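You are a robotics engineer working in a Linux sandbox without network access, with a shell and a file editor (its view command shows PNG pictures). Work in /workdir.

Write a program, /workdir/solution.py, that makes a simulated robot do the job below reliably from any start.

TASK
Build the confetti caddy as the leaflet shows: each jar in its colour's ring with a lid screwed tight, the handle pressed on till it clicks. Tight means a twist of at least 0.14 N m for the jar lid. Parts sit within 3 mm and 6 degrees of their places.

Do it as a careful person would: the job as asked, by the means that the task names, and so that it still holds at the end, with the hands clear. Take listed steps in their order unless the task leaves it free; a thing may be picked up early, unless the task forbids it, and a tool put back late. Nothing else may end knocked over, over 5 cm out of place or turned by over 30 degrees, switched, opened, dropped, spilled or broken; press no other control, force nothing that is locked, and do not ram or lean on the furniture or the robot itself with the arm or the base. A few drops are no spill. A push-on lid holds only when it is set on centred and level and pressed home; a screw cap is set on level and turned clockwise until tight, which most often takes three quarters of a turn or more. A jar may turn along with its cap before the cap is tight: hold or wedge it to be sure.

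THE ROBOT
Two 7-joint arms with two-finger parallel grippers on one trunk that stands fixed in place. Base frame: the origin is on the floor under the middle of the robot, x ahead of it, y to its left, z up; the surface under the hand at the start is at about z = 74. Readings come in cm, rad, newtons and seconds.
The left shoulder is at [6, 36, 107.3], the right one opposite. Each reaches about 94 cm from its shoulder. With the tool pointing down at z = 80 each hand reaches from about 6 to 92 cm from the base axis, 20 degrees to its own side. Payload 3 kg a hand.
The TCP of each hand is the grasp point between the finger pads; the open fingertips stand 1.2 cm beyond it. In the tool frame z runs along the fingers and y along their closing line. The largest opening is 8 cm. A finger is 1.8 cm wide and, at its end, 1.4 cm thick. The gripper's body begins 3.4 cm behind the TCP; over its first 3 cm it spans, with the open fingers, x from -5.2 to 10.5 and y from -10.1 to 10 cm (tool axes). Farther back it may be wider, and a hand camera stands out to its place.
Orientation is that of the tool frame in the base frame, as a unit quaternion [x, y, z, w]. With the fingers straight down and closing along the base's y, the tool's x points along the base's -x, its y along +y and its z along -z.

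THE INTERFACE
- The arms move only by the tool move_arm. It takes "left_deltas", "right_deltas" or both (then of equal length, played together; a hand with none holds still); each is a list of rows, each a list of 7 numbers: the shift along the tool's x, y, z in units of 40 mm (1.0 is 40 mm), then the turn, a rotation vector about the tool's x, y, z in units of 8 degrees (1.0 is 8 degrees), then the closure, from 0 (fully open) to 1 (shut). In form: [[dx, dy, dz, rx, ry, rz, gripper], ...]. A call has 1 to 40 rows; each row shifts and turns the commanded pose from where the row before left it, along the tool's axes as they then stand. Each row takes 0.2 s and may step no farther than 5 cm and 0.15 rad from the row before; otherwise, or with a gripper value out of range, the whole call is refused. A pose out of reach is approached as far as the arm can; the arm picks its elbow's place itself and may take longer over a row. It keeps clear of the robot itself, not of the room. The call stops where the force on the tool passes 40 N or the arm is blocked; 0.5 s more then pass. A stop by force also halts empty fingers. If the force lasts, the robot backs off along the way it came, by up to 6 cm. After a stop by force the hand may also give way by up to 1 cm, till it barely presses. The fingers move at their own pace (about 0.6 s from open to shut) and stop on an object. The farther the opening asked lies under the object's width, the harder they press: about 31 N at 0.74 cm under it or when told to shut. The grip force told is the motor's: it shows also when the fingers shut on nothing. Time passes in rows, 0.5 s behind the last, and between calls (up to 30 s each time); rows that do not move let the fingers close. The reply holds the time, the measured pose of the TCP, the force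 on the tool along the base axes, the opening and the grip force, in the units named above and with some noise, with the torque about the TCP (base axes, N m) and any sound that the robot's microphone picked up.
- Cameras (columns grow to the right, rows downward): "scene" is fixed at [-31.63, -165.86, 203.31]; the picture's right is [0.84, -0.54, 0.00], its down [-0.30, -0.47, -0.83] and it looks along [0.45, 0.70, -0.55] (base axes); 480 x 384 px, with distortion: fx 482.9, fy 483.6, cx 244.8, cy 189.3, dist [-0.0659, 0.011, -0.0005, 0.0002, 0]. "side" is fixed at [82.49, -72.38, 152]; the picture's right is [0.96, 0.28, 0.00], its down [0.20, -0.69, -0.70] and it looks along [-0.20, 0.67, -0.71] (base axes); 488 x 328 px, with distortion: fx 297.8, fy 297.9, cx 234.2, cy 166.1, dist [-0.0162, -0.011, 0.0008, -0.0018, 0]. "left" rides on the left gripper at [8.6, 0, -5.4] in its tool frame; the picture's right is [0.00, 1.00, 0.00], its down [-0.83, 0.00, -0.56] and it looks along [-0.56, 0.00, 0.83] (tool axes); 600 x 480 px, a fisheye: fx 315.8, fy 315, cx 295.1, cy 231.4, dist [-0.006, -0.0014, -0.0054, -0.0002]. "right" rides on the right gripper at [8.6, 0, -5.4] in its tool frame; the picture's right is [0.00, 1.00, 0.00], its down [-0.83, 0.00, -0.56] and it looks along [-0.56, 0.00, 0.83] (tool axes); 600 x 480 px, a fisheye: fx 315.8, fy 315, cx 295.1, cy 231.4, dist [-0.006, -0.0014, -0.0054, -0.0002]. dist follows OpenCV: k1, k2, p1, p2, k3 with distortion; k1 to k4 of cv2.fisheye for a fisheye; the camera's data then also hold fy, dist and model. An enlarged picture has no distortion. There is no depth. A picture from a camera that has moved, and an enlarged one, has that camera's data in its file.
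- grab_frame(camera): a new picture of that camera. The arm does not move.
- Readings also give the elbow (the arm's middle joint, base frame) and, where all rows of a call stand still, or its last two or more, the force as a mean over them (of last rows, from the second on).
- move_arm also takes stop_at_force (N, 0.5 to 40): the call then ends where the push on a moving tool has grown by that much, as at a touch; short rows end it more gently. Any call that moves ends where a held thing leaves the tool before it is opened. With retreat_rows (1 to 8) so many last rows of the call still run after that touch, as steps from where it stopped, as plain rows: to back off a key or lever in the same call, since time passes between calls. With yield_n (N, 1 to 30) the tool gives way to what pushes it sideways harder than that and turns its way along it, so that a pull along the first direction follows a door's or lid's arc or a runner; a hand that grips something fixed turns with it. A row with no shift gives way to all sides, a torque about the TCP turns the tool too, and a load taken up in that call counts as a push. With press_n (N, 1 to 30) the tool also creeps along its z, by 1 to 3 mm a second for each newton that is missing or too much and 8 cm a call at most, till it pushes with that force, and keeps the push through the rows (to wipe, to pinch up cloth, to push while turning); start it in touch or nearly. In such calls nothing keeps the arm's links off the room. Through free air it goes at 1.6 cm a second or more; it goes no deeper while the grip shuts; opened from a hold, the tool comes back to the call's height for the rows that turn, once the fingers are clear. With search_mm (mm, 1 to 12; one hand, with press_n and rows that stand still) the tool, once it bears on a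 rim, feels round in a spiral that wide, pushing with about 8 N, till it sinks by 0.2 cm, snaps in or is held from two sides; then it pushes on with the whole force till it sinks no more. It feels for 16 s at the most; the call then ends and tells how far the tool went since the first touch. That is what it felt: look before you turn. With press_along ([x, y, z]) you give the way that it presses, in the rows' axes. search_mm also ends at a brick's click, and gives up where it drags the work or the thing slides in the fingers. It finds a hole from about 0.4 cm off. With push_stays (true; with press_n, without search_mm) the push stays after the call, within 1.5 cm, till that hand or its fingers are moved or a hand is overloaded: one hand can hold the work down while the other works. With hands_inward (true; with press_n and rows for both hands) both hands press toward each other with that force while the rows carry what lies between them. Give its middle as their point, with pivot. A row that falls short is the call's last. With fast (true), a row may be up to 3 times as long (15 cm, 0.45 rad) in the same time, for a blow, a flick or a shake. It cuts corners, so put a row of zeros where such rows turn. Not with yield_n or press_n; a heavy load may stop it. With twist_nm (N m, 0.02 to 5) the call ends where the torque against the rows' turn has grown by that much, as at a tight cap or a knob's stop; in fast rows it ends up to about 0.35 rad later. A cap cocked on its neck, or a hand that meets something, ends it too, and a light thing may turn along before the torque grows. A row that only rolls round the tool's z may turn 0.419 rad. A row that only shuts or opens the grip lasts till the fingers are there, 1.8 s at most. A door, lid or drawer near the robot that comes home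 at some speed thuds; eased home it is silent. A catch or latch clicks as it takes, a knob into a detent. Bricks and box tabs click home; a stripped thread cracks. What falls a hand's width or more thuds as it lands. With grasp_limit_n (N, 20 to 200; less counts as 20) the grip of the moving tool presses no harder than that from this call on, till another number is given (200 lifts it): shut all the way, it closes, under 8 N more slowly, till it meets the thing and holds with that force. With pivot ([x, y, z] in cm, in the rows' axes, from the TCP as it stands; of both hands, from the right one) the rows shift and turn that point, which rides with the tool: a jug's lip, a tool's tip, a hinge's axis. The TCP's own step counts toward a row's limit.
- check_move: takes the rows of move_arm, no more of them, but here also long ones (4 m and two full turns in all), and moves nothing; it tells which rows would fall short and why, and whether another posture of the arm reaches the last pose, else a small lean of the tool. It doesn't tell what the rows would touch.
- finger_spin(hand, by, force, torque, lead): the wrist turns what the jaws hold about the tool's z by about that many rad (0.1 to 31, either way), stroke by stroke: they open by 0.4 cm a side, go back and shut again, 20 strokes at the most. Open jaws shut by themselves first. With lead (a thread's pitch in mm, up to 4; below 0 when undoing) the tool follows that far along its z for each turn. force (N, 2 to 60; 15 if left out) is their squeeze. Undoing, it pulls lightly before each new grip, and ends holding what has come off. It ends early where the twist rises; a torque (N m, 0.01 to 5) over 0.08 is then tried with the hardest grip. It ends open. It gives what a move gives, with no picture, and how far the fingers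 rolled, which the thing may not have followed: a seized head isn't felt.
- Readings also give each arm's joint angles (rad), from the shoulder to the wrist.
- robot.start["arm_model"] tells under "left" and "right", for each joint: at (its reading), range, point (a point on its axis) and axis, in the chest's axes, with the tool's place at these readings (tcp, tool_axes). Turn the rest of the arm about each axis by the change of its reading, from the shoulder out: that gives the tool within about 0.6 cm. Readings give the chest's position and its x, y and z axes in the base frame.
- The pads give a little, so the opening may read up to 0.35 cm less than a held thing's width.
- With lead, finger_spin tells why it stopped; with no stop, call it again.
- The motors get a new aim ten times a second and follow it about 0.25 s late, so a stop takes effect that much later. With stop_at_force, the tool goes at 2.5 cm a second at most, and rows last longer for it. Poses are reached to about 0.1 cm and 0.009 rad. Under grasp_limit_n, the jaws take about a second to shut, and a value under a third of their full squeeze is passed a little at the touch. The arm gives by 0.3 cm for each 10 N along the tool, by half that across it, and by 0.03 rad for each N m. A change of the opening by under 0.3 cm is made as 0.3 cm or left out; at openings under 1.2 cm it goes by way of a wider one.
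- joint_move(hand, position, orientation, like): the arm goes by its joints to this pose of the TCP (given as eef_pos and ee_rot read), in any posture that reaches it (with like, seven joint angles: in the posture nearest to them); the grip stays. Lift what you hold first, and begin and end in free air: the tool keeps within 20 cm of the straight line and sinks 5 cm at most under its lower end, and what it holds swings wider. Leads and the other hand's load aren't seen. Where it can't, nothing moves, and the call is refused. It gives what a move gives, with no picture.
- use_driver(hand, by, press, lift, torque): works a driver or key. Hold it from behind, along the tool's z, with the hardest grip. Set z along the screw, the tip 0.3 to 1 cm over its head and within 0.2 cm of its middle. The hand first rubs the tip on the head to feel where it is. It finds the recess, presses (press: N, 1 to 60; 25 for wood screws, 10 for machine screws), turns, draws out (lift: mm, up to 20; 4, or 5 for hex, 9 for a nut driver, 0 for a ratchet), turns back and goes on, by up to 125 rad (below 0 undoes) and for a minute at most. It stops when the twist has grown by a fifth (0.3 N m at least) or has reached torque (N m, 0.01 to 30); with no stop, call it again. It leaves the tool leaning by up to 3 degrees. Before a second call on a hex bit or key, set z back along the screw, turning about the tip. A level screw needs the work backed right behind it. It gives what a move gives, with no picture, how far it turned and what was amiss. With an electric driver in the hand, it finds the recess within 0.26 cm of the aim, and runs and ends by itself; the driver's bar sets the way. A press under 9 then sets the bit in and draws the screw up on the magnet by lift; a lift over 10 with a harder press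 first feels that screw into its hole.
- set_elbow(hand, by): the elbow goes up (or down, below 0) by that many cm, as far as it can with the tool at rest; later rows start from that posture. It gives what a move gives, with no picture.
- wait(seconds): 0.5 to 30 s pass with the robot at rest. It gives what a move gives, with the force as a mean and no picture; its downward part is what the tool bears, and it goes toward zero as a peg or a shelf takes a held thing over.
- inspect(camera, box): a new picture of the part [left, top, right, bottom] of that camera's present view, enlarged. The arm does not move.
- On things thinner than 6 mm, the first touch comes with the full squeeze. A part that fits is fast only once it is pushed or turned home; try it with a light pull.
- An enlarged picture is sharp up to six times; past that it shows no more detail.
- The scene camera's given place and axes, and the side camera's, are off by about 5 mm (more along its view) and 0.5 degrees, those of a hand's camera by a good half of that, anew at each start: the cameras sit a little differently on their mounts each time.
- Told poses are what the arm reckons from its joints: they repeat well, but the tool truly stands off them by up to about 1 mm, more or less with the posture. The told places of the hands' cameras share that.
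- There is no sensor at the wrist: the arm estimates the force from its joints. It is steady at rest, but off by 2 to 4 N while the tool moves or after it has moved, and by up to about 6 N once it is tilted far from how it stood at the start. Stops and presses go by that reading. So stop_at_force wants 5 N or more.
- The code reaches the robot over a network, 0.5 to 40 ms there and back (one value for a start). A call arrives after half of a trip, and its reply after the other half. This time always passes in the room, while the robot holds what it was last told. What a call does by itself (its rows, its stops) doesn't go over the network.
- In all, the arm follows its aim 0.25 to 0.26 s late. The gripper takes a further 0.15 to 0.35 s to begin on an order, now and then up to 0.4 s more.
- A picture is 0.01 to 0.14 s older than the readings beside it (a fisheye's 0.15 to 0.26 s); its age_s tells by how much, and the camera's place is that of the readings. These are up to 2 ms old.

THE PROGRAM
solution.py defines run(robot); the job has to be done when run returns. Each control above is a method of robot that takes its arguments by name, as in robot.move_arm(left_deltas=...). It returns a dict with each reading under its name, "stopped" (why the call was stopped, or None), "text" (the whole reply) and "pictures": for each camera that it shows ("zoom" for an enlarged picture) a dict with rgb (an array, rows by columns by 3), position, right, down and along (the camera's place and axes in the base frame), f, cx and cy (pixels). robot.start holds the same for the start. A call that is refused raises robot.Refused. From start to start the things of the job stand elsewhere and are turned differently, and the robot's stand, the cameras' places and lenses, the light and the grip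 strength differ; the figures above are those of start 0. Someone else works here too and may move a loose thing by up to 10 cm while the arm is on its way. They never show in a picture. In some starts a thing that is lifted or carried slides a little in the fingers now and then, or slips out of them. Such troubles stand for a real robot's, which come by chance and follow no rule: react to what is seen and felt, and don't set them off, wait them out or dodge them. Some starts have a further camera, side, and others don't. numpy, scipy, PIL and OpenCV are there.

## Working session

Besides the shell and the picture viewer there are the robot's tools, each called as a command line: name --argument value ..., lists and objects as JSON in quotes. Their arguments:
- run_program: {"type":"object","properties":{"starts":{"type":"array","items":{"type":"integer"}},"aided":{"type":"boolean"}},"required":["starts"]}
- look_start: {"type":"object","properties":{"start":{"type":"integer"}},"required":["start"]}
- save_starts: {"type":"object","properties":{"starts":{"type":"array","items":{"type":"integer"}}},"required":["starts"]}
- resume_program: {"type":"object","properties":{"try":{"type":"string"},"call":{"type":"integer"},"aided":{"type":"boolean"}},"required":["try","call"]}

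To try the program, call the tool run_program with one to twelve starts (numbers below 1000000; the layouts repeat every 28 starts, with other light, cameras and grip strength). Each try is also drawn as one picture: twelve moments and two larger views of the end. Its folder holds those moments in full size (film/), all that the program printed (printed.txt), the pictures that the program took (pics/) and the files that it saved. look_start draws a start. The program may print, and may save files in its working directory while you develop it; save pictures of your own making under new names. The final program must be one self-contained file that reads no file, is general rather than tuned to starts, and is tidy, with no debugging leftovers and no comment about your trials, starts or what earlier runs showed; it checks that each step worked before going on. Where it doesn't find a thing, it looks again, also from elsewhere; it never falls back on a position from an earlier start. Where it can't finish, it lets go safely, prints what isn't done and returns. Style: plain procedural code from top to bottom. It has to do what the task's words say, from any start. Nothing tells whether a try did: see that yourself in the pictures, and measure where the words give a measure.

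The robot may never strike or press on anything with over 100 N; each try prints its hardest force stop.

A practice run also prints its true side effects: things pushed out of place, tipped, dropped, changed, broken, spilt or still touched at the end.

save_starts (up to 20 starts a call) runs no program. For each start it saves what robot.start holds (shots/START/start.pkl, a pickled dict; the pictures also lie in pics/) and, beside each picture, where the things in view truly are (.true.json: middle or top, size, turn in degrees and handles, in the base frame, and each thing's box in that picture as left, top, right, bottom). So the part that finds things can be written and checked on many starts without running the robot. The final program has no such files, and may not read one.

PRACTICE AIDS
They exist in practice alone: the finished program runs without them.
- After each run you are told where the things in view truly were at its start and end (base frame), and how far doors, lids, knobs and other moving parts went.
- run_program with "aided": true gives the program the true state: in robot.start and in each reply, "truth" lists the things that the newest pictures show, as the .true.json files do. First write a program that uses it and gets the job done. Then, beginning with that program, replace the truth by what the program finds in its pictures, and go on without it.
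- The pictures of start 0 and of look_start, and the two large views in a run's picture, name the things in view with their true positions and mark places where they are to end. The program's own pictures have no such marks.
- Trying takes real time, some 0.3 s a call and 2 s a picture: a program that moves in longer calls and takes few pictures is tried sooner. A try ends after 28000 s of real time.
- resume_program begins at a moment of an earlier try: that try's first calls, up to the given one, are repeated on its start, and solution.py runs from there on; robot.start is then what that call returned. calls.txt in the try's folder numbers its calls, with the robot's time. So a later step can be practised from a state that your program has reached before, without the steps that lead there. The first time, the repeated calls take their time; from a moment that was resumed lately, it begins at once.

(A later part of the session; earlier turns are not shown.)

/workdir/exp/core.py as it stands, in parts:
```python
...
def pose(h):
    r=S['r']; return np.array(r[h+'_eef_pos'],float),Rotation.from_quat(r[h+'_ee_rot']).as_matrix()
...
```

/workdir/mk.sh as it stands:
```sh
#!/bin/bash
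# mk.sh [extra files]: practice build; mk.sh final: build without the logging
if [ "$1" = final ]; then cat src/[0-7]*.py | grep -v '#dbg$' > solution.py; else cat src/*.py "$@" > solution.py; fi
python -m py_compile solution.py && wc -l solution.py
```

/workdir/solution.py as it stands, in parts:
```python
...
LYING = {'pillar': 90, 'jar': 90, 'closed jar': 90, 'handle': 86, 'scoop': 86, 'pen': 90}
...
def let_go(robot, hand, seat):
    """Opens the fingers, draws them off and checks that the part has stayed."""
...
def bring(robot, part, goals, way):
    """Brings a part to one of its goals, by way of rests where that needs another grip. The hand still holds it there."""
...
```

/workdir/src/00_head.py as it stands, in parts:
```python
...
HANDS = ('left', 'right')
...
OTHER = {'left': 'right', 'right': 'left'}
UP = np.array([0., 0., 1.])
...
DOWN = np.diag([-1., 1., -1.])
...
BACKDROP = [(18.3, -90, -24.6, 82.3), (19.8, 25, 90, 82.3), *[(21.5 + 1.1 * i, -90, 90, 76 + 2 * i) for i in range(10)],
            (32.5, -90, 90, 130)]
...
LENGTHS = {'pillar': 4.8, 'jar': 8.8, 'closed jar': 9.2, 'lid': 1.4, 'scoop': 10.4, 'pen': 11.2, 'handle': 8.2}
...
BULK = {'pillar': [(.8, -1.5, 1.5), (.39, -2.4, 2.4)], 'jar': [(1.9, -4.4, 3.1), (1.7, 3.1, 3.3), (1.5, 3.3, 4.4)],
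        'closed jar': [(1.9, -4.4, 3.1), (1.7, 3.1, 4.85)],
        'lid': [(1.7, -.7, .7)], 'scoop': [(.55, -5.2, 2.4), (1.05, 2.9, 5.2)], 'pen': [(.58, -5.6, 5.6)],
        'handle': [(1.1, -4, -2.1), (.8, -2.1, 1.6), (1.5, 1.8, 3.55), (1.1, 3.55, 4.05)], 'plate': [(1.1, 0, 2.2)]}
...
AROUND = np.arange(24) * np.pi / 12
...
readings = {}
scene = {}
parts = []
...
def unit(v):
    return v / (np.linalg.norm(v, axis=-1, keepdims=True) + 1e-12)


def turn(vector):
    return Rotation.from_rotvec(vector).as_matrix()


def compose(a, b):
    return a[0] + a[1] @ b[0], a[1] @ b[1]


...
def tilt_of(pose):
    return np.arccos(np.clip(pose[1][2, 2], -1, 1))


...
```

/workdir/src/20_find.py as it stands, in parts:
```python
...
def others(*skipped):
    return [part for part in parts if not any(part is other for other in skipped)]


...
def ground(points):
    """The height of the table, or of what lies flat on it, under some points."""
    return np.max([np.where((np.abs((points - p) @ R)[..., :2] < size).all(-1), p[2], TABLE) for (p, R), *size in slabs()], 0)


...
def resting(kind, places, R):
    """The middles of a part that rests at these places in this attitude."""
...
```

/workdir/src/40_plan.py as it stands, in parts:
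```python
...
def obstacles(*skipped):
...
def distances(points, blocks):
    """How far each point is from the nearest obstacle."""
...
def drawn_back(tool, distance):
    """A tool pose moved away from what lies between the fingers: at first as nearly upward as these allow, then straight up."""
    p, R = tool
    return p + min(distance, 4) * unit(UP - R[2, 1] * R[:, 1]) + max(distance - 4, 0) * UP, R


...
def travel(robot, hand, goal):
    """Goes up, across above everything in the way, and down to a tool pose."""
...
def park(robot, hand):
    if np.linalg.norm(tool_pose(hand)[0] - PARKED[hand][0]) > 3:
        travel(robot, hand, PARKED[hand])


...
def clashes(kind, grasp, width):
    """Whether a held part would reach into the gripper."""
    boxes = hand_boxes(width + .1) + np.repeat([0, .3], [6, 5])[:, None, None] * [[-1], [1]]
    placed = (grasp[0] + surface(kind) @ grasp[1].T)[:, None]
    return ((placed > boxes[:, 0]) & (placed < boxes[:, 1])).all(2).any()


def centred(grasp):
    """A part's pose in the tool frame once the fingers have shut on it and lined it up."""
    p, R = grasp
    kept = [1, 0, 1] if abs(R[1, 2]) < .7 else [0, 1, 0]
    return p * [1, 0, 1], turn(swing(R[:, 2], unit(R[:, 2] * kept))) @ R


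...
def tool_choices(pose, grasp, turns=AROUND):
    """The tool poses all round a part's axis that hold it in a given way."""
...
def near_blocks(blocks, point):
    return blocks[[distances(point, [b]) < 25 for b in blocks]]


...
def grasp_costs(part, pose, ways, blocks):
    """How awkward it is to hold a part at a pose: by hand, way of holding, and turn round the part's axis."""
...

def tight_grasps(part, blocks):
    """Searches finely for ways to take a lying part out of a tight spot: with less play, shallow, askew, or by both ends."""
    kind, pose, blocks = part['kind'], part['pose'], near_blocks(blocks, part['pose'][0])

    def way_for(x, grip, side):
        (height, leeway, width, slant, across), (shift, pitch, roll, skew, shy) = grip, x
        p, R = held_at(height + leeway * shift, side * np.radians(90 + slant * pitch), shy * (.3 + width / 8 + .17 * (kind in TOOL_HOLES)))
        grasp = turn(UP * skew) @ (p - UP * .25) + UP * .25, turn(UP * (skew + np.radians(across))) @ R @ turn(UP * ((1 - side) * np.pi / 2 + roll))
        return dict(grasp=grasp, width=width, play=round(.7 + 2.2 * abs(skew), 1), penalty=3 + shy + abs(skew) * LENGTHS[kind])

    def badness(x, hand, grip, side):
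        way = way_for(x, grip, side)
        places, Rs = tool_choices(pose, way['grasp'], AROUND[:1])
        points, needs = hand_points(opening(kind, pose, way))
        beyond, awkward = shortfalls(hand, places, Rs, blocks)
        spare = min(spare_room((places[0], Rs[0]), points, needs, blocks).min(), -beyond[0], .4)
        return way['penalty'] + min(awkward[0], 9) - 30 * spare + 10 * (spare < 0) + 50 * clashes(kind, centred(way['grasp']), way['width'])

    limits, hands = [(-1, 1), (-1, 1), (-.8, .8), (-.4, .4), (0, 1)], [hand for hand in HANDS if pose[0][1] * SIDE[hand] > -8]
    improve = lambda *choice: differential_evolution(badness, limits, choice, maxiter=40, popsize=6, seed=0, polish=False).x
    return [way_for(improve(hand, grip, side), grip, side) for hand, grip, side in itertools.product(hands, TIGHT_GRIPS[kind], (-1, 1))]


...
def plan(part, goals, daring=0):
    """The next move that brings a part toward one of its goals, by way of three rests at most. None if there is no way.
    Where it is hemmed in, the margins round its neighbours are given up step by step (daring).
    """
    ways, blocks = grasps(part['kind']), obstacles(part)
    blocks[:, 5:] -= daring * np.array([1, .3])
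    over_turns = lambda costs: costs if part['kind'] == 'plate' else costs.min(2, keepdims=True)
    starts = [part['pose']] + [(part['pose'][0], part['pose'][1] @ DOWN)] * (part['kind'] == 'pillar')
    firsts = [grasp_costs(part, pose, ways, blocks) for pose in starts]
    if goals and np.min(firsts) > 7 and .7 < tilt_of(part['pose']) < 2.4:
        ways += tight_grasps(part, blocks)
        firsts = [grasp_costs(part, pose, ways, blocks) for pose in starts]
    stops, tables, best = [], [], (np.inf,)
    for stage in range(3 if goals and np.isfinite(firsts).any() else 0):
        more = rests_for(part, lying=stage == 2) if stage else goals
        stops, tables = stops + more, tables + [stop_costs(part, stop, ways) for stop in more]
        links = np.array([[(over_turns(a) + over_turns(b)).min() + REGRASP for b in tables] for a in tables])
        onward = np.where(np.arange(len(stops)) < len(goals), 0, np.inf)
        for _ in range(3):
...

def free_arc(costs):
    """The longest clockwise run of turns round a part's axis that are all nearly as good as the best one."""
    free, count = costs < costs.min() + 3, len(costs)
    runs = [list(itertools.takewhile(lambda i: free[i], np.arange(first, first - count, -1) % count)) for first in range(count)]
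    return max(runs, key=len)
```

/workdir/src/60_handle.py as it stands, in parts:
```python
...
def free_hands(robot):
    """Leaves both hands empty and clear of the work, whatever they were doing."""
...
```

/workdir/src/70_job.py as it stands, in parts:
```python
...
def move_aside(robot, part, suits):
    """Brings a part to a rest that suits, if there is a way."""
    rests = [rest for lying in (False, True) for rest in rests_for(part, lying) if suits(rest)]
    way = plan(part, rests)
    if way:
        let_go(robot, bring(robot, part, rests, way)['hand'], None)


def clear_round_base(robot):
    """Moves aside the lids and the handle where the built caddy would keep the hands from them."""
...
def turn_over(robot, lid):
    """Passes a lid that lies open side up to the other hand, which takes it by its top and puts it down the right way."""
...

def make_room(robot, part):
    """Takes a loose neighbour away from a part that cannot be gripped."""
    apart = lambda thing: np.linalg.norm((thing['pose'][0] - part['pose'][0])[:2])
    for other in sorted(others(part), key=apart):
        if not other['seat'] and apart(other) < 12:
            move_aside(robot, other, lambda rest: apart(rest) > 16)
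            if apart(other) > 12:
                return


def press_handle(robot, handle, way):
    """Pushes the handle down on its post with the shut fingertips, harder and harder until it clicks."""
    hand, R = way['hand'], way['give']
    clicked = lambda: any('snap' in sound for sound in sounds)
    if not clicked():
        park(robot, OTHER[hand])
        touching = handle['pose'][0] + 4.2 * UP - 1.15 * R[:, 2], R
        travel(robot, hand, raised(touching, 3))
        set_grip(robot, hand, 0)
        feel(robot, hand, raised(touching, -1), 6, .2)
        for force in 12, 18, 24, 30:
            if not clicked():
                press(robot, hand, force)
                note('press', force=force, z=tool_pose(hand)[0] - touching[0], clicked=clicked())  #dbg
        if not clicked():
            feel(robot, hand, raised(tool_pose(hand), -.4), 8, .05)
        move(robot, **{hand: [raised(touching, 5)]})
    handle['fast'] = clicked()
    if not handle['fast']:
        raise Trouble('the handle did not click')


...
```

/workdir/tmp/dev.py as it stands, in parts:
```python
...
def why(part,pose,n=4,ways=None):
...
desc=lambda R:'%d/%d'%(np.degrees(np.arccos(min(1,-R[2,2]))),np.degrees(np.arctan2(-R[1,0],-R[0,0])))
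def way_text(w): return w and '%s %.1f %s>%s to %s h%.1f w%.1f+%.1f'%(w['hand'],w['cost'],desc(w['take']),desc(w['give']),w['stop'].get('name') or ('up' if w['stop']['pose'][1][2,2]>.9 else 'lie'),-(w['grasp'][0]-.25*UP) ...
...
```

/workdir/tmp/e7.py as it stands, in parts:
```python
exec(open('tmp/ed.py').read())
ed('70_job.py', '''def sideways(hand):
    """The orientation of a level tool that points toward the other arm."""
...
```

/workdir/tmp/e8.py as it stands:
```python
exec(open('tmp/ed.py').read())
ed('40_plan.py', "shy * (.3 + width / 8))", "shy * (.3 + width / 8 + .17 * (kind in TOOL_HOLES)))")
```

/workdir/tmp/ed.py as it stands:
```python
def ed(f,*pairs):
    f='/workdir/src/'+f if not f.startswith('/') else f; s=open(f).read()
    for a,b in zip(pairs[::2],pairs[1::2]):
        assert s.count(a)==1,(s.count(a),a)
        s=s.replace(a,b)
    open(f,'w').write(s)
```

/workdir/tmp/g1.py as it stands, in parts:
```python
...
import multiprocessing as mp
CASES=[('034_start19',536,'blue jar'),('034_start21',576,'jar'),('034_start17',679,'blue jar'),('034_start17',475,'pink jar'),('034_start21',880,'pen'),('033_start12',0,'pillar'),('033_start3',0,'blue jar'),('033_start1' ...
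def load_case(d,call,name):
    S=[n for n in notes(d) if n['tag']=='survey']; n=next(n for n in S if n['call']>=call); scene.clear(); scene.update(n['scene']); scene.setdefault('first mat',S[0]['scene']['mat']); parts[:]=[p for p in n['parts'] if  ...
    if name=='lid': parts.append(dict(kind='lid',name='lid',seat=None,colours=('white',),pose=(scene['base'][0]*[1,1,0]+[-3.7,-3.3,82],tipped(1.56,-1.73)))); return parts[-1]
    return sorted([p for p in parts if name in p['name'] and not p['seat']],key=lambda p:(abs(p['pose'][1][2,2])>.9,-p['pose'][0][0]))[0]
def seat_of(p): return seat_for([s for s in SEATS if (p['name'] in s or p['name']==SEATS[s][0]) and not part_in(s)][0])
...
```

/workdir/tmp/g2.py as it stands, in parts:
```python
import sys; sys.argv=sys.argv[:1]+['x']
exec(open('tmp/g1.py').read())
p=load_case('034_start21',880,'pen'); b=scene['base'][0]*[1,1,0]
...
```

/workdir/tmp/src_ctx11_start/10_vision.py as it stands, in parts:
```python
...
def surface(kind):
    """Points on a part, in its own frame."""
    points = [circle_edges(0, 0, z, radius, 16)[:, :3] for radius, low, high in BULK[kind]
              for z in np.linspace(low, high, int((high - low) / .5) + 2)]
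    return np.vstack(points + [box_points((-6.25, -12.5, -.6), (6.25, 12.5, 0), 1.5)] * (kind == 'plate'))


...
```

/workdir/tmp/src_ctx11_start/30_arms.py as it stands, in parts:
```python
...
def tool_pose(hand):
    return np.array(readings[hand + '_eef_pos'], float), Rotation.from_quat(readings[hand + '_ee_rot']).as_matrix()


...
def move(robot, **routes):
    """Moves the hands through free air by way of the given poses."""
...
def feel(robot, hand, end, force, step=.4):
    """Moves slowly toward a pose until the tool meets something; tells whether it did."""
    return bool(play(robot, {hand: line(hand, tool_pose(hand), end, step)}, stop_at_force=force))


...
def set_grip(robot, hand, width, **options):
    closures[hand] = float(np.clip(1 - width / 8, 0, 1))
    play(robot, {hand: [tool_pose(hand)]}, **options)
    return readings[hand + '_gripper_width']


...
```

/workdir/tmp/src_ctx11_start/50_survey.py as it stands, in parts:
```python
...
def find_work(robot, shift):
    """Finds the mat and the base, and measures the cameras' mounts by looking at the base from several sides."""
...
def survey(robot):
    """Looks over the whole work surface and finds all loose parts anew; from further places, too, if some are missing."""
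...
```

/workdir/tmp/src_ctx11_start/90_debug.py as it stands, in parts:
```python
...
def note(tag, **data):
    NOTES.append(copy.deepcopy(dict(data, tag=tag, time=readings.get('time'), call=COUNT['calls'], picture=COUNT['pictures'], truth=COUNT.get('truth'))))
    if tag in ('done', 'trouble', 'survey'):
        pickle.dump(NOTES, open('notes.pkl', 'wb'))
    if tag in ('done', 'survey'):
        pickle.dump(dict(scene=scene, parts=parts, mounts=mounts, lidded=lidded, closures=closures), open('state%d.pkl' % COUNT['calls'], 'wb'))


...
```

View /workdir/tmp/m.png

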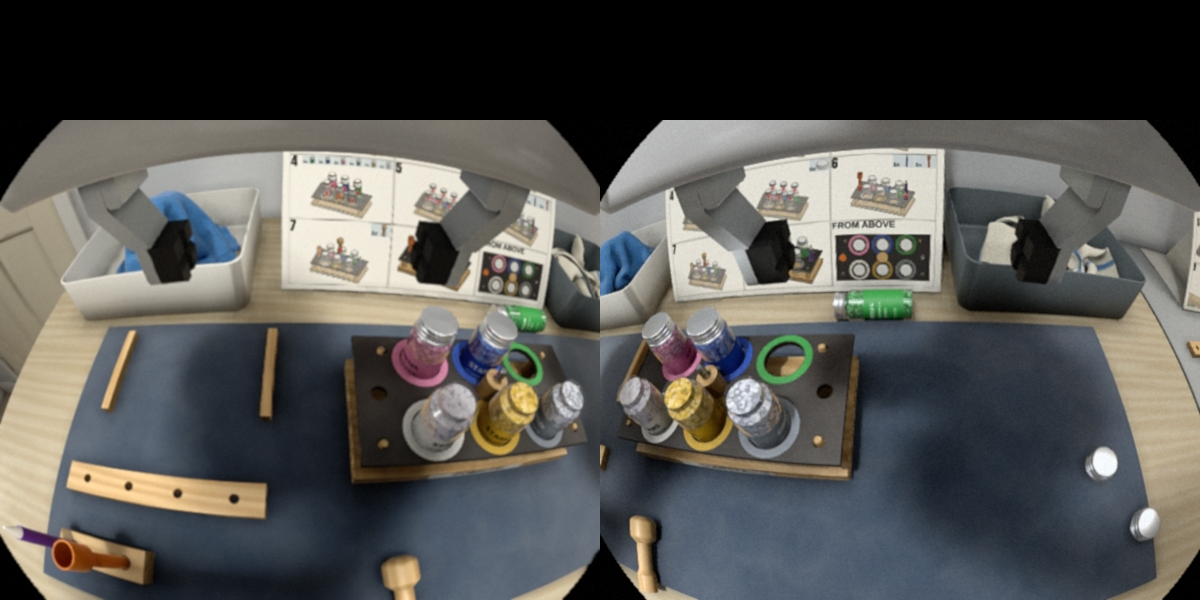

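```bash
cd /workdir && cat > tmp/g3.py <<'EOF'
import sys; sys.argv=sys.argv[:1]+['x']
exec(open('tmp/g1.py').read())
src=open('src/40_plan.py').read()
def job(a):
    skew,x,y=a
    exec(src.replace('(-.4, .4), (0, 1)]','(-%g, %g), (0, 1)]'%(skew,skew)).replace('round(.7 + 2.2 * abs(skew), 1)','min(round(.7 + width / np.cos(skew) - width + 1.8 * abs(np.tan(skew)), 1), 8 - width)'),globals())
    p=load_case('034_start21',576,'jar'); P=scene['base'][0]+[x,y,0]; p['pose']=(resting('jar',P,p['pose'][1]),p['pose'][1])
    T=tight_grasps(p,obstacles(p)); print(a,end=' '); why(p,p['pose'],1,T); sys.stdout.flush()
with mp.Pool(2) as P: P.map(job,[(s,x,y) for x,y in ((14.5,-19),(14.5,0),(14.5,17),(12,-18),(12,0),(10,-18),(-9.6,4.9),(-9.6,10),(-12,0)) for s in (.4,.85)],1)
EOF
OMP_NUM_THREADS=1 timeout 570 python tmp/g3.py
```

```text
(0.4, 14.5, -19)    -0.41 right h2.4 w3.8+0.7 pen 4.0 tilt 22 yaw 90 beyond -1.0 spare -0.41 pt [0.9 3.6 1.2] obst [-3.7  0.5] 74.8
(0.85, 14.5, -19)    -0.02 right h2.5 w3.8+4.2 pen 11.6 tilt 30 yaw 131 beyond -1.0 spare -0.02 pt [  1.6 -10.3  -3.4] obst [52.1  0.6] 82.0
(0.4, 14.5, 0)    -1.90 left h2.2 w3.8+1.8 pen 7.7 tilt 15 yaw -110 beyond -1.0 spare -1.90 pt [ 1.6 10.3 -3.4] obst [53.2  0.6] 84.0
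(0.85, 14.5, 0)    -0.75 left h2.4 w3.8+4.2 pen 11.6 tilt 21 yaw -38 beyond -0.6 spare -0.75 pt [-2.  10.3 -4.8] obst [53.2  0.6] 84.0
(0.4, 14.5, 17)    -0.58 left h2.4 w3.8+1.1 pen 5.7 tilt 29 yaw -86 beyond -1.0 spare -0.58 pt [-0.5 10.3 -3.4] obst [53.2  0.6] 84.0
(0.85, 14.5, 17)    -0.13 left h2.4 w3.8+3.9 pen 11.0 tilt 19 yaw -130 beyond -1.0 spare -0.13 pt [ 1.6 10.3 -3.4] obst [52.1  0.6] 82.0
(0.4, 12, -18)    0.44 left h0.4 w3.8+0.7 pen 3.9 tilt 23 yaw 86 beyond -1.0 spare 0.44 pt [-0.9  3.6  1.2] obst [-3.7  0.5] 74.8
(0.4, 12, 0)    -0.46 left h-4.0 w3.8+0.7 pen 4.2 tilt 5 yaw -87 beyond -1.0 spare -0.46 pt [-1.6 10.3 -3.4] obst [52.1  0.6] 82.0
(0.85, 12, -18)    0.44 left h2.0 w3.8+0.7 pen 3.4 tilt 13 yaw -90 beyond -1.0 spare 0.44 pt [ 0.9 -3.6  1.2] obst [-3.7  0.5] 74.8
(0.85, 12, 0)    -0.26 left h2.4 w3.8+3.5 pen 10.5 tilt 4 yaw -47 beyond -1.0 spare -0.26 pt [-1.6 10.3 -3.4] obst [52.1  0.6] 82.0
(0.4, 10, -18)    0.65 right h0.5 w3.8+0.7 pen 3.0 tilt 4 yaw 90 beyond -1.0 spare 0.65 pt [0.9 3.6 1.2] obst [-3.7  0.5] 74.8
(0.85, 10, -18)    0.58 right h-1.1 w3.8+0.7 pen 3.0 tilt 5 yaw 91 beyond -1.0 spare 0.58 pt [0.9 3.6 1.2] obst [-3.7  0.5] 74.8
(0.4, -9.6, 4.9)    -0.37 left h-0.1 w3.8+0.7 pen 4.1 tilt 34 yaw 93 beyond -1.0 spare -0.37 pt [0.9 3.6 1.2] obst [-3.7  0.5] 74.8
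(0.85, -9.6, 4.9)    -0.37 left h-0.1 w3.8+0.7 pen 4.1 tilt 34 yaw 93 beyond -1.0 spare -0.37 pt [0.9 3.6 1.2] obst [-3.7  0.5] 74.8
(0.4, -9.6, 10)    -0.31 left h2.4 w3.8+0.7 pen 4.1 tilt 42 yaw 74 beyond -1.0 spare -0.31 pt [-0.3 -3.6  1.2] obst [-0. -0.] 80.14331
(0.85, -9.6, 10)    0.13 left h2.5 w3.8+2.0 pen 8.1 tilt 23 yaw -58 beyond -1.0 spare 0.13 pt [-1.6  1.5 -3.4] obst [-0. -0.] 80.14331
(0.4, -12, 0)    -0.03 left h2.1 w3.8+1.8 pen 7.6 tilt 39 yaw -98 beyond -1.0 spare -0.03 pt [-1.6 10.3 -3.4] obst [-3.4 -6.2] 84.09331
(0.85, -12, 0)    0.40 left h-4.1 w3.8+3.2 pen 9.6 tilt 18 yaw -125 beyond -1.0 spare 0.40 pt [-0.9 -4.9  1.2] obst [-3.7  0.5] 74.8
```

```bash
cd /workdir && cat > tmp/e9.py <<'EOF'
exec(open('tmp/ed.py').read())
ed('40_plan.py', 'def tight_grasps(part, blocks):', 'def tight_grasps(part, blocks, askew):',
'''    kind, pose, blocks = part['kind'], part['pose'], near_blocks(blocks, part['pose'][0])

''','''    kind, pose, blocks = part['kind'], part['pose'], near_blocks(blocks, part['pose'][0])
    walls = blocks[blocks[:, 6] > pose[0][2]]
    gap = lambda p, R: distances(p + surface(kind) @ R.T, walls).min() if len(walls) else 0
    least_gap = min(gap(*pose), 0) - .5

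''',
'''        return dict(grasp=grasp, width=width, play=round(.7 + 2.2 * abs(skew), 1), penalty=3 + shy + abs(skew) * LENGTHS[kind])
''','''        play = min(round(.7 + width / np.cos(skew) - width + 1.8 * abs(np.tan(skew)), 1), 8 - width)
        return dict(grasp=grasp, width=width, play=play, penalty=3 + shy + abs(skew) * LENGTHS[kind])
''',
'''        return way['penalty'] + min(awkward[0], 9) - 30 * spare + 10 * (spare < 0) + 50 * clashes(kind, centred(way['grasp']), way['width'])
''','''        # The fingers swing a part that they take askew into line, which needs room, too.
        swung = centred(way['grasp'])
        jammed = max(0, least_gap - gap(*compose((places[0], Rs[0]), swung))) + 5 * clashes(kind, swung, way['width'])
        return way['penalty'] + min(awkward[0], 9) - 30 * spare + 10 * (spare < 0) + 10 * jammed
''', '(-.4, .4), (0, 1)]', '(-askew, askew), (0, 1)]',
'ways += tight_grasps(part, blocks)', 'ways += tight_grasps(part, blocks, .4 + 1.3 * daring)',
'''def free_arc(costs):''','''def plan_push(part):
    """A push of the shut fingers on an end of a lying part that gets it out of a tight spot: (hand, from, to), or None."""
    kind, (p, R), blocks = part['kind'], part['pose'], obstacles(part)
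    body = p + surface(kind) @ R.T
    walls, best = blocks[:, 6] > body[:, 2].min() + .5, (0, None)
    gap = lambda shift: distances(body + shift, blocks[walls]).min()
    freedom = lambda shift: min(distances(p + shift, blocks[blocks[:, 6] > 78][len(BACKDROP) - 2:]), 8)
    for end in -1, 1:
        sides = [turn(UP * angle) @ turn([0, np.pi / 2, 0]) for angle in AROUND[::6]]
        ways = [dict(grasp=(.85 * UP - end * (LENGTHS[kind] / 2 + 2.6) * S[:, 2], S), width=0, play=0, penalty=0) for S in sides]
        costs = 0
        for shift in -end * np.arange(0, 21, 2)[:, None] * unit(R[:, 2] * [1, 1, 0]):
            costs = np.maximum(costs, grasp_costs(part, (p + shift, R), ways, blocks))
            if gap(shift) < min(gap(0), 0) - .2 or ground(p + shift) != ground(p):
                break
            merit = freedom(shift) - freedom(0) - 1 - .1 * (costs.min() + np.linalg.norm(shift))
            if merit > best[0]:
                h, g, a = np.unravel_index(costs.argmin(), costs.shape)
                places, Rs = tool_choices(part['pose'], ways[g]['grasp'])
                best = merit, (HANDS[h], (places[a], Rs[a]), (places[a] + shift + unit(shift), Rs[a]))
    return best[1]


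def free_arc(costs):''')
ed('40_plan.py', "min(distances(p + shift, blocks[blocks[:, 6] > 78][len(BACKDROP) - 2:]), 8)", "min(distances(p + shift, [one for one in blocks[len(BACKDROP):] if one[6] > 78]), 8)")
ed('70_job.py', '''    """Takes a loose neighbour away from a part that cannot be gripped."""
''','''    """Pushes a lying part that cannot be gripped into the open, or else takes a loose neighbour away from it."""
    push = plan_push(part) if abs(part['pose'][1][2, 2]) < .3 else None
    if push:
        hand, start, end = push
        note('push', hand=hand, start=start, end=end)  #dbg
        park(robot, OTHER[hand])
        set_grip(robot, hand, 0)
        travel(robot, hand, drawn_back(start, 5))
        if not feel(robot, hand, start, 7):
            feel(robot, hand, end, 10)
        p, R = tool_pose(hand)
        return move(robot, **{hand: [(p + unit(start[0] - end[0]), R), drawn_back((p + unit(start[0] - end[0]), R), 5)]})
''')
EOF
python tmp/e9.py; cat > tmp/g4.py <<'EOF'
import sys; sys.argv=sys.argv[:1]+['x']
exec(open('tmp/g1.py').read())
def job2(a):
    x,y=a
    p=load_case('034_start21',576,'jar'); b=scene['base'][0]; P=b+[x,y,0]; p['pose']=(resting('jar',P,p['pose'][1]),p['pose'][1]); t=time.time()
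    w=plan(p,[seat_of(p)]); t1=time.time(); s=plan_push(p)
    print(a,way_text(w),w and 'skew %d'%np.degrees(np.arcsin(w['grasp'][1][1,2])),'%.0fs %.0fs'%(t1-t,time.time()-t1),s and (s[0],(s[1][0]-b).round(1),(s[2][0]-b).round(1),desc(s[1][1])),flush=True)
with mp.Pool(2) as P: P.map(job2,[(14.5,-19),(14.5,0),(14.5,17),(12,0),(8.5,0),(-8.3,0),(-9.6,4.9),(-12,0)],1)
EOF
OMP_NUM_THREADS=1 timeout 570 python tmp/g4.py
```

```text
(14.5, 0) None None 21s 0s None
(14.5, -19) right 52.0 33/131>59/114 to green jar h2.0 w3.8+4.2 skew -43 38s 0s None
(12, 0) None None 17s 1s None
(14.5, 17) left 55.9 11/46>9/-90 to lie h2.4 w3.8+4.0 skew 44 42s 0s None
(8.5, 0) None None 25s 1s None
(-8.3, 0) None None 24s 1s None
(-9.6, 4.9) None None 29s 1s None
(-12, 0) left 39.4 24/-118>13/0 to lie h-4.0 w3.8+2.7 skew -33 32s 0s None
```

```bash
cd /workdir && cat > tmp/g5.py <<'EOF'
import sys; sys.argv=sys.argv[:1]+['x']
exec(open('tmp/g1.py').read())
for x,y in (-9.6,4.9),(12,0),(14.5,0),(8.5,0):
    p=load_case('034_start21',576,'jar'); b=scene['base'][0]; P=b+[x,y,0]; p['pose']=(resting('jar',P,p['pose'][1]),p['pose'][1]); print(x,y)
    for end in (-1,1):
        sides = [turn(UP * angle) @ turn([0, np.pi / 2, 0]) for angle in AROUND[::6]]
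        ways = [dict(grasp=(.85 * UP - end * (LENGTHS['jar'] / 2 + 2.6) * S[:, 2], S), width=0, play=0, penalty=0) for S in sides]
        why(p,p['pose'],2,ways)
EOF
OMP_NUM_THREADS=1 timeout 570 python tmp/g5.py
```

```text
-9.6 4.9
   0.18 right h-7.0 w0.0+0.0 pen 0.0 tilt 45 yaw 179 beyond -1.0 spare 0.18 pt [ -1.6 -10.3  -3.4] obst [-14.7   8.9] 78.07432
   -0.23 right h-7.0 w0.0+0.0 pen 0.0 tilt 15 yaw 0 beyond -1.0 spare -0.23 pt [-5.2  1.6 -4.3] obst [-3.4  0. ] 84.09331
   1.00 left h7.0 w0.0+0.0 pen 0.0 tilt 1 yaw 1 beyond -1.0 spare 1.08 pt [-5.2 -1.6 -4.3] obst [-4.5 10.7] 80.49331
   1.00 right h7.0 w0.0+0.0 pen 0.0 tilt 15 yaw 0 beyond -1.0 spare 1.46 pt [ 0.9 -1.4  1.2] obst [-3.7  0.5] 74.8
12 0
   1.00 left h-7.0 w0.0+0.0 pen 0.0 tilt 1 yaw 1 beyond -1.0 spare 1.02 pt [ 7.3 -1.5 -4.5] obst [ 4.5 -9.8] 80.49331
   -0.41 left h-7.0 w0.0+0.0 pen 0.0 tilt 15 yaw -179 beyond -1.0 spare -0.41 pt [-5.2  1.6 -4.3] obst [-0. -0.] 80.14331
   -0.86 left h7.0 w0.0+0.0 pen 0.0 tilt 1 yaw -178 beyond -1.0 spare -0.86 pt [10.7  1.5 -5.8] obst [53.2  0.6] 84.0
   -1.35 left h7.0 w0.0+0.0 pen 0.0 tilt 15 yaw -179 beyond -1.0 spare -1.35 pt [-5.2  0.5 -8. ] obst [3.4 6.2] 85.84331
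14.5 0
   -0.10 left h-7.0 w0.0+0.0 pen 0.0 tilt 1 yaw 1 beyond 0.1 spare 0.28 pt [10.7 -1.5 -4.5] obst [ 4.5 -9.8] 80.49331
   -0.65 left h-7.0 w0.0+0.0 pen 0.0 tilt 30 yaw -179 beyond 0.1 spare -0.65 pt [-5.2 -1.6 -6.8] obst [-0. -0.] 80.14331
   -0.52 left h7.0 w0.0+0.0 pen 0.0 tilt 15 yaw -179 beyond -1.0 spare -0.52 pt [ 9.6  1.5 -4.5] obst [53.2  0.6] 84.0
   -0.74 left h7.0 w0.0+0.0 pen 0.0 tilt 15 yaw 1 beyond 0.6 spare -0.74 pt [-5.2 -1.6 -4.3] obst [51.   0.6] 80.0
8.5 0
   0.40 left h-7.0 w0.0+0.0 pen 0.0 tilt 1 yaw -178 beyond -1.0 spare 0.40 pt [-2.  -7.4 -6.1] obst [ 3.4 -0. ] 84.09331
   0.40 right h-7.0 w0.0+0.0 pen 0.0 tilt 1 yaw -178 beyond -1.0 spare 0.40 pt [-2.  -7.4 -6.1] obst [ 3.4 -0. ] 84.09331
   -1.11 left h7.0 w0.0+0.0 pen 0.0 tilt 30 yaw 1 beyond 0.5 spare -1.11 pt [ 7.3 -0.5 -4.5] obst [3.4 6.2] 85.84331
   -1.32 left h7.0 w0.0+0.0 pen 0.0 tilt 15 yaw -178 beyond -1.0 spare -1.32 pt [-5.2  0.5 -4.3] obst [3.4 6.2] 84.09331
```

```bash
cd /workdir && cat > tmp/e10.py <<'EOF'
exec(open('tmp/ed.py').read())
ed('40_plan.py', '''    for end in -1, 1:
        sides = [turn(UP * angle) @ turn([0, np.pi / 2, 0]) for angle in AROUND[::6]]
        ways = [dict(grasp=(.85 * UP - end * (LENGTHS[kind] / 2 + 2.6) * S[:, 2], S), width=0, play=0, penalty=0) for S in sides]
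        costs = 0
''','''    sides = [turn(UP * yaw) @ turn([0, np.pi / 2, 0]) @ turn(UP * lean) for yaw in AROUND[::6] for lean in (0, .13)]
    for end in -1, 1:
        costs, radius = 0, BULK[kind][0][0]
        ways = [dict(grasp=(UP * (.7 + .3 * radius) + aside * radius * np.cross(UP, S[:, 2]) - end * (LENGTHS[kind] / 2 + 2.4) * S[:, 2], S),
                     width=0, play=0, penalty=4 * abs(aside)) for S in sides for aside in (0, -.5, .5)]
''')
EOF
python tmp/e10.py; sed -i 's/w=plan(p,\[seat_of(p)\]); t1/w=None; t1/; s/(-12,0)\]/(-12,0),(-8.3,-5),(10,3),(10,-6),(12,-6),(14.5,-8)]/' tmp/g4.py; OMP_NUM_THREADS=1 timeout 570 python tmp/g4.py
```

```text
(14.5, -19) None None 0s 1s None
(14.5, 0) None None 0s 1s None
(14.5, 17) None None 0s 1s None
(12, 0) None None 0s 2s None
(8.5, 0) None None 0s 3s None
(-8.3, 0) None None 0s 3s ('right', array([-8.5,  7. ,  2. ]), array([ -8.1, -12. ,   2. ]), '37/-179')
(-9.6, 4.9) None None 0s 3s None
(-12, 0) None None 0s 2s None
(10, 3) None None 0s 2s None
(-8.3, -5) None None 0s 3s ('right', array([-9.2,  2. ,  1.4]), array([ -8.9, -13. ,   1.4]), '37/-179')
(12, -6) None None 0s 2s None
(10, -6) None None 0s 2s None
(14.5, -8) None None 0s 1s None
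```

```bash
cd /workdir && cat > tmp/g6.py <<'EOF'
import sys; sys.argv=sys.argv[:1]+['x']
exec(open('tmp/g1.py').read())
def job2(a):
    x,y=a
    p=load_case('034_start21',576,'jar'); b=scene['base'][0]; P=b+[x,y,0]; p['pose']=(resting('jar',P,p['pose'][1]),p['pose'][1]); t=time.time()
    apart=lambda thing: np.linalg.norm((thing['pose'][0] - p['pose'][0])[:2]); out=[]
    parts[:]=[q for q in parts if q['kind']!='handle']
    for o in [None]+sorted([o for o in others(p) if 'jar' in o['kind']],key=apart)[:3]:
        parts[:]=others(o); best=None
        for daring in (0,.34):
            blocks=obstacles(p); blocks[:, 5:] -= daring * np.array([1, .3]); T=tight_grasps(p,blocks,.4+1.3*daring); c=grasp_costs(p,p['pose'],T,blocks)
            if np.isfinite(c.min()): best=(daring,round(c.min()),int(np.degrees(np.arcsin(T[c.min((0,2)).argmin()]['grasp'][1][1,2])))); break
        out.append((o and o['name'],best,bool(plan_push(p))))
        if best: break
    print(a,out,flush=True)
with mp.Pool(2) as P: P.map(job2,[(14.5,0),(14.5,-8),(12,0),(12,5),(10,3),(8.5,0),(8.5,-7),(-8.3,0),(-9.6,4.9),(-10.5,0)],1)
EOF
OMP_NUM_THREADS=1 timeout 570 python tmp/g6.py
```

```text
(14.5, 0) [(None, None, False), ('blue jar', None, False), ('pink jar', None, False), ('gold jar', None, False)]
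(12, 0) [(None, None, False), ('blue jar', (0.34, 14, 39), False)]
(12, 5) [(None, (0.34, 15, -44), False)]
(14.5, -8) [(None, None, False), ('blue jar', None, False), ('silver jar', None, False), ('pink jar', None, False)]
(10, 3) [(None, None, False), ('blue jar', None, False), ('pink jar', None, True), ('gold jar', None, True)]
(8.5, 0) [(None, None, False), ('blue jar', None, False), ('pink jar', None, True), ('gold jar', None, True)]
(-8.3, 0) [(None, None, True), ('gold jar', None, True), ('silver jar', None, True), ('white jar', None, True)]
(8.5, -7) [(None, None, False), ('blue jar', None, True), ('silver jar', None, True), ('gold jar', None, True)]
(-10.5, 0) [(None, (0.34, 10, -8), True)]
(-9.6, 4.9) [(None, None, False), ('white jar', (0.34, 8, 0), False)]
```

```bash
cd /workdir && python - <<'EOF'
s=open('src/70_job.py').read()
a=s.index('def make_room'); b=s.index('def press_handle')
s=s[:a]+'''def push_out(robot, part):
    """Pushes a lying part along its axis to where there is more room; tells whether there was a way to."""
    push = abs(part['pose'][1][2, 2]) < .3 and plan_push(part)
    if push:
        hand, start, end = push
        note('push', hand=hand, start=start, end=end)  #dbg
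        park(robot, OTHER[hand])
        set_grip(robot, hand, 0)
        travel(robot, hand, drawn_back(start, 5))
        if not feel(robot, hand, start, 7):
            feel(robot, hand, end, 10)
        clear = tool_pose(hand)[0] + unit(start[0] - end[0]), start[1]
        move(robot, **{hand: [clear, drawn_back(clear, 5)]})
    return push


def make_room(robot, part):
    """Frees a part that cannot be gripped by a push, or by taking its nearest neighbours away, seated jars included."""
    apart = lambda thing: np.linalg.norm((thing['pose'][0] - part['pose'][0])[:2])
    near = [other for other in others(part) if apart(other) < 13 and (not other['seat'] or 'jar' in other['kind'])]
    for other in sorted(near, key=apart)[:3]:
        if push_out(robot, part):
            return
        if move_aside(robot, other, lambda rest: apart(rest) > 14) and move_aside(robot, part, lambda rest: True):
            return
    push_out(robot, part)


'''+s[b:]
s=s.replace('''        let_go(robot, bring(robot, part, rests, way)['hand'], None)

''','''        let_go(robot, bring(robot, part, rests, way)['hand'], None)
    return way

''').replace('"""Brings a part to a rest that suits, if there is a way."""','"""Brings a part to a rest that suits; tells whether there was a way to."""')
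open('src/70_job.py','w').write(s)
EOF
./mk.sh && python -m pyflakes solution.py 2>/dev/null | head; cat tmp/sum.py
```

```text
1875 solution.py
# sum.py RUNPREFIX : one short account per start
import sys,glob,pickle,re,numpy as np
for d in sorted(glob.glob('runs/%s_start*'%sys.argv[1]),key=lambda d:int(d.split('start')[1])):
    if len(sys.argv)>2 and d.split('start')[1] not in sys.argv[2:]: continue
    try: N=pickle.load(open(d+'/notes.pkl','rb'))
    except Exception as e: print(d,e); continue
    out=[]; k=0
    for n in N:
        if n['tag']=='done': k+=1; last=n['name']
        if n['tag']=='trouble': out.append('\n    c%d after %d: %s'%(n['call'],k,n['text'][:110]))
        if n['tag']=='survey' and len(n['parts'])+sum(p['kind']=='closed jar' for p in n['parts'])<20: out.append('\n    c%d survey has %d'%(n['call'],len(n['parts'])+sum(p['kind']=='closed jar' for p in n['parts'])))
        if n['tag']=='move' and 'passed its limit' in (n['stopped'] or ''): out.append('\n    c%d %s'%(n['call'],re.sub(r'\(the readings.*?\)|; the comm.*','',n['stopped'])[15:120]))
        if n['tag']=='move' and 'heard' in n['text'] and 'snap' not in n['text']: out.append('\n    c%d %s'%(n['call'],re.search('heard.*',n['text'])[0]))
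    S=[n for n in N if n['tag']=='search']
    print(d[5:],'done',k,'searches',len(S),'time %d'%N[-1]['time'],open(d+'/printed.txt').read().strip().split('\n')[-2][:90],*out)
```

```bash
cd /workdir && cat > exp/flip.py <<'EOF'


# ---- practice only: turns a lid over twice
def plain_run(robot):
    readings.update(robot.start)
    find_work(robot, 0)
    survey(robot)
    lid = max((p for p in parts if p['kind'] == 'lid'), key=lambda p: p['pose'][0][0])
    lid['pose'] = lid['pose'][0], lid['pose'][1] @ DOWN
    for _ in range(2):
        try:
            turn_over(robot, lid)
        except Trouble as trouble:
            print(trouble); note('trouble', text=str(trouble))
            free_hands(robot)
        survey(robot)
        print([(p['pose'][0].round(1).tolist(), int(np.degrees(tilt_of(p['pose'])))) for p in parts if p['kind'] == 'lid' and tilt_of(p['pose']) > 1])
        lid = max((p for p in parts if p['kind'] == 'lid'), key=lambda p: tilt_of(p['pose']))
        if tilt_of(lid['pose']) < 2.4:
            break
EOF
./mk.sh exp/flip.py
```

```text
1895 solution.py
```

run_program --starts '[4,23,0]' --aided true

```text
start 4: the program ran to its end; ended at 324 s after 189 calls; force stops 0; side effects: none; picture: runs/035_start4/film.png
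truly, at the start (base frame, cm): wooden pillar middle [70.9, 33.8, 77.5], turned -90.0 degrees; wooden pillar middle [70.9, 28.6, 77.5], turned -90.0 degrees; wooden pillar middle [70.9, 23.4, 77.5], turned -90.0 degrees; wooden pillar middle [59.3, 12.7, 77.2], turned 155.0 degrees; well plate middle [84.4, 25.0, 77.4], turned -90.0 degrees; white confetti jar middle [56.9, -38.1, 78.4], turned 28.0 degrees; gold confetti jar middle [87.6, -27.8, 79.2], turned -170.0 degrees; silver confetti jar middle [87.6, -41.9, 79.2], turned 0.0 degrees; pink confetti jar middle [79.9, -39.3, 79.2], turned -16.0 degrees; blue confetti jar middle [88.5, -34.5, 79.2], turned 93.0 degrees; green confetti jar middle [79.4, -33.7, 79.2], turned 0.0 degrees; confetti scoop middle [63.6, 27.5, 80.0], turned -90.0 degrees; picker pen middle [63.6, 33.5, 80.4], turned -90.0 degrees; jar lid middle [60.5, -23.4, 75.5], turned 150.0 degrees; jar lid middle [64.4, -36.7, 75.5], turned 76.0 degrees; jar lid middle [67.9, -44.9, 75.5], turned -5.0 degrees
truly, at the end (base frame, cm): wooden pillar middle [70.9, 33.8, 77.5], turned -90.0 degrees; wooden pillar middle [70.9, 28.6, 77.5], turned -90.0 degrees; wooden pillar middle [70.9, 23.4, 77.5], turned -90.0 degrees; wooden pillar middle [59.3, 12.7, 77.2], turned 155.0 degrees; well plate middle [84.4, 25.0, 77.4], turned -90.0 degrees; white confetti jar middle [56.9, -38.1, 78.4], turned 28.0 degrees; gold confetti jar middle [87.6, -27.8, 79.2], turned -170.0 degrees; silver confetti jar middle [87.6, -41.9, 79.2], turned 0.0 degrees; pink confetti jar middle [79.9, -39.3, 79.2], turned -16.0 degrees; blue confetti jar middle [88.5, -34.5, 79.2], turned 93.0 degrees; green confetti jar middle [79.4, -33.7, 79.2], turned 0.0 degrees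; confetti scoop middle [63.6, 27.5, 80.0], turned -90.0 degrees; picker pen middle [63.6, 33.5, 80.4], turned -90.0 degrees; jar lid middle [60.5, -23.4, 75.5], turned 150.0 degrees; jar lid middle [64.4, -36.7, 75.5], turned 76.0 degrees; jar lid middle [67.9, -44.9, 75.5], turned -5.0 degrees
[([64.0, -3.0, 75.5], 180)]
[]
sim 324 real 586 calls 189

start 23: the program ran to its end; ended at 323 s after 198 calls; force stops 0; side effects: none; picture: runs/035_start23/film.png
truly, at the start (base frame, cm): wooden pillar middle [50.9, 28.8, 77.5], turned -90.0 degrees; wooden pillar middle [50.9, 23.6, 77.5], turned -90.0 degrees; wooden pillar middle [50.9, 18.4, 77.5], turned -90.0 degrees; wooden pillar middle [39.1, 31.5, 77.2], turned -88.0 degrees; well plate middle [64.4, 20.0, 77.4], turned -90.0 degrees; white confetti jar middle [69.4, -40.8, 79.2], turned -1.0 degrees; gold confetti jar middle [59.4, -30.5, 79.2], turned 0.0 degrees; silver confetti jar middle [68.5, -50.5, 79.2], turned -151.0 degrees; pink confetti jar middle [63.7, -43.5, 79.2], turned 6.0 degrees; blue confetti jar middle [40.3, -27.1, 79.2], turned 158.0 degrees; green confetti jar middle [57.4, -36.7, 79.2], turned -76.0 degrees; confetti scoop middle [43.6, 22.5, 80.0], turned -90.0 degrees; picker pen middle [43.6, 28.5, 80.4], turned -90.0 degrees; jar lid middle [50.3, -26.1, 75.5], turned -57.0 degrees; jar lid middle [43.6, -38.7, 75.5], turned 90.0 degrees; jar lid middle [43.6, -46.9, 75.5], turned 90.0 degrees
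truly, at the end (base frame, cm): wooden pillar middle [50.9, 28.8, 77.5], turned -90.0 degrees; wooden pillar middle [50.9, 23.6, 77.5], turned -90.0 degrees; wooden pillar middle [50.9, 18.4, 77.5], turned -90.0 degrees; wooden pillar middle [39.1, 31.5, 77.2], turned -88.0 degrees; well plate middle [64.4, 20.0, 77.4], turned -90.0 degrees; white confetti jar middle [69.4, -40.8, 79.2], turned -1.0 degrees; gold confetti jar middle [59.4, -30.5, 79.2], turned 0.0 degrees; silver confetti jar middle [68.5, -50.5, 79.2], turned -151.0 degrees; pink confetti jar middle [63.7, -43.5, 79.2], turned 6.0 degrees; blue confetti jar middle [40.3, -27.1, 79.2], turned 158.0 degrees; green confetti jar middle [57.4, -36.7, 79.2], turned -76.0 degrees; confetti scoop middle [43.6, 22.5, 80.0], turned -90.0 degrees; picker pen middle [43.6, 28.5, 80.4], turned -90.0 degrees; jar lid middle [43.3, -1.5, 75.5], turned -146.0 degrees; jar lid middle [43.6, -38.7, 75.5], turned 90.0 degrees; jar lid middle [43.6, -46.9, 75.5], turned 90.0 degrees
[([42.1, -1.6, 75.5], 180)]
[]
sim 323 real 602 calls 198

start 0: the program ran to its end; ended at 229 s after 141 calls; force stops 0; side effects: none; picture: runs/035_start0/film.png
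truly, at the start (base frame, cm): wooden pillar middle [65.9, 38.8, 77.5], turned -90.0 degrees; wooden pillar middle [65.9, 33.6, 77.5], turned -90.0 degrees; wooden pillar middle [70.0, 27.2, 77.2], turned -11.0 degrees; wooden pillar middle [55.7, 28.5, 77.2], turned -165.0 degrees; well plate middle [79.4, 30.0, 77.4], turned -90.0 degrees; white confetti jar middle [85.3, -27.4, 79.2], turned 1.0 degrees; gold confetti jar middle [64.4, -23.0, 79.2], turned 134.0 degrees; silver confetti jar middle [81.9, -34.4, 79.2], turned 155.0 degrees; pink confetti jar middle [74.0, -40.2, 79.2], turned 82.0 degrees; blue confetti jar middle [73.7, -22.8, 79.2], turned -34.0 degrees; green confetti jar middle [74.0, -31.9, 79.2], turned -22.0 degrees; confetti scoop middle [58.6, 32.5, 80.0], turned -90.0 degrees; picker pen middle [58.6, 38.5, 80.4], turned -90.0 degrees; jar lid middle [52.0, -22.9, 74.7], turned -107.0 degrees; jar lid middle [60.4, -29.8, 75.5], turned -172.0 degrees; jar lid middle [58.6, -36.9, 75.5], turned 90.0 degrees
truly, at the end (base frame, cm): wooden pillar middle [65.9, 38.8, 77.5], turned -90.0 degrees; wooden pillar middle [65.9, 33.6, 77.5], turned -90.0 degrees; wooden pillar middle [70.0, 27.2, 77.2], turned -11.0 degrees; wooden pillar middle [55.7, 28.5, 77.2], turned -165.0 degrees; well plate middle [79.4, 30.0, 77.4], turned -90.0 degrees; white confetti jar middle [85.3, -27.4, 79.2], turned 1.0 degrees; gold confetti jar middle [64.4, -23.0, 79.2], turned 134.0 degrees; silver confetti jar middle [81.9, -34.4, 79.2], turned 155.0 degrees; pink confetti jar middle [74.0, -40.2, 79.2], turned 82.0 degrees; blue confetti jar middle [73.7, -22.8, 79.2], turned -34.0 degrees; green confetti jar middle [74.0, -31.9, 79.2], turned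 -22.0 degrees; confetti scoop middle [58.6, 32.5, 80.0], turned -90.0 degrees; picker pen middle [58.6, 38.5, 80.4], turned -90.0 degrees; jar lid middle [52.0, -22.9, 74.7], turned -107.0 degrees; jar lid middle [60.4, -29.8, 75.5], turned -172.0 degrees; jar lid middle [58.6, -36.9, 75.5], turned 90.0 degrees
the fingers missed the lid
[([75.6, 36.1, 77.2], 149)]
the fingers missed the lid
[([75.2, 36.4, 78.0], 147)]
sim 229 real 419 calls 141
```

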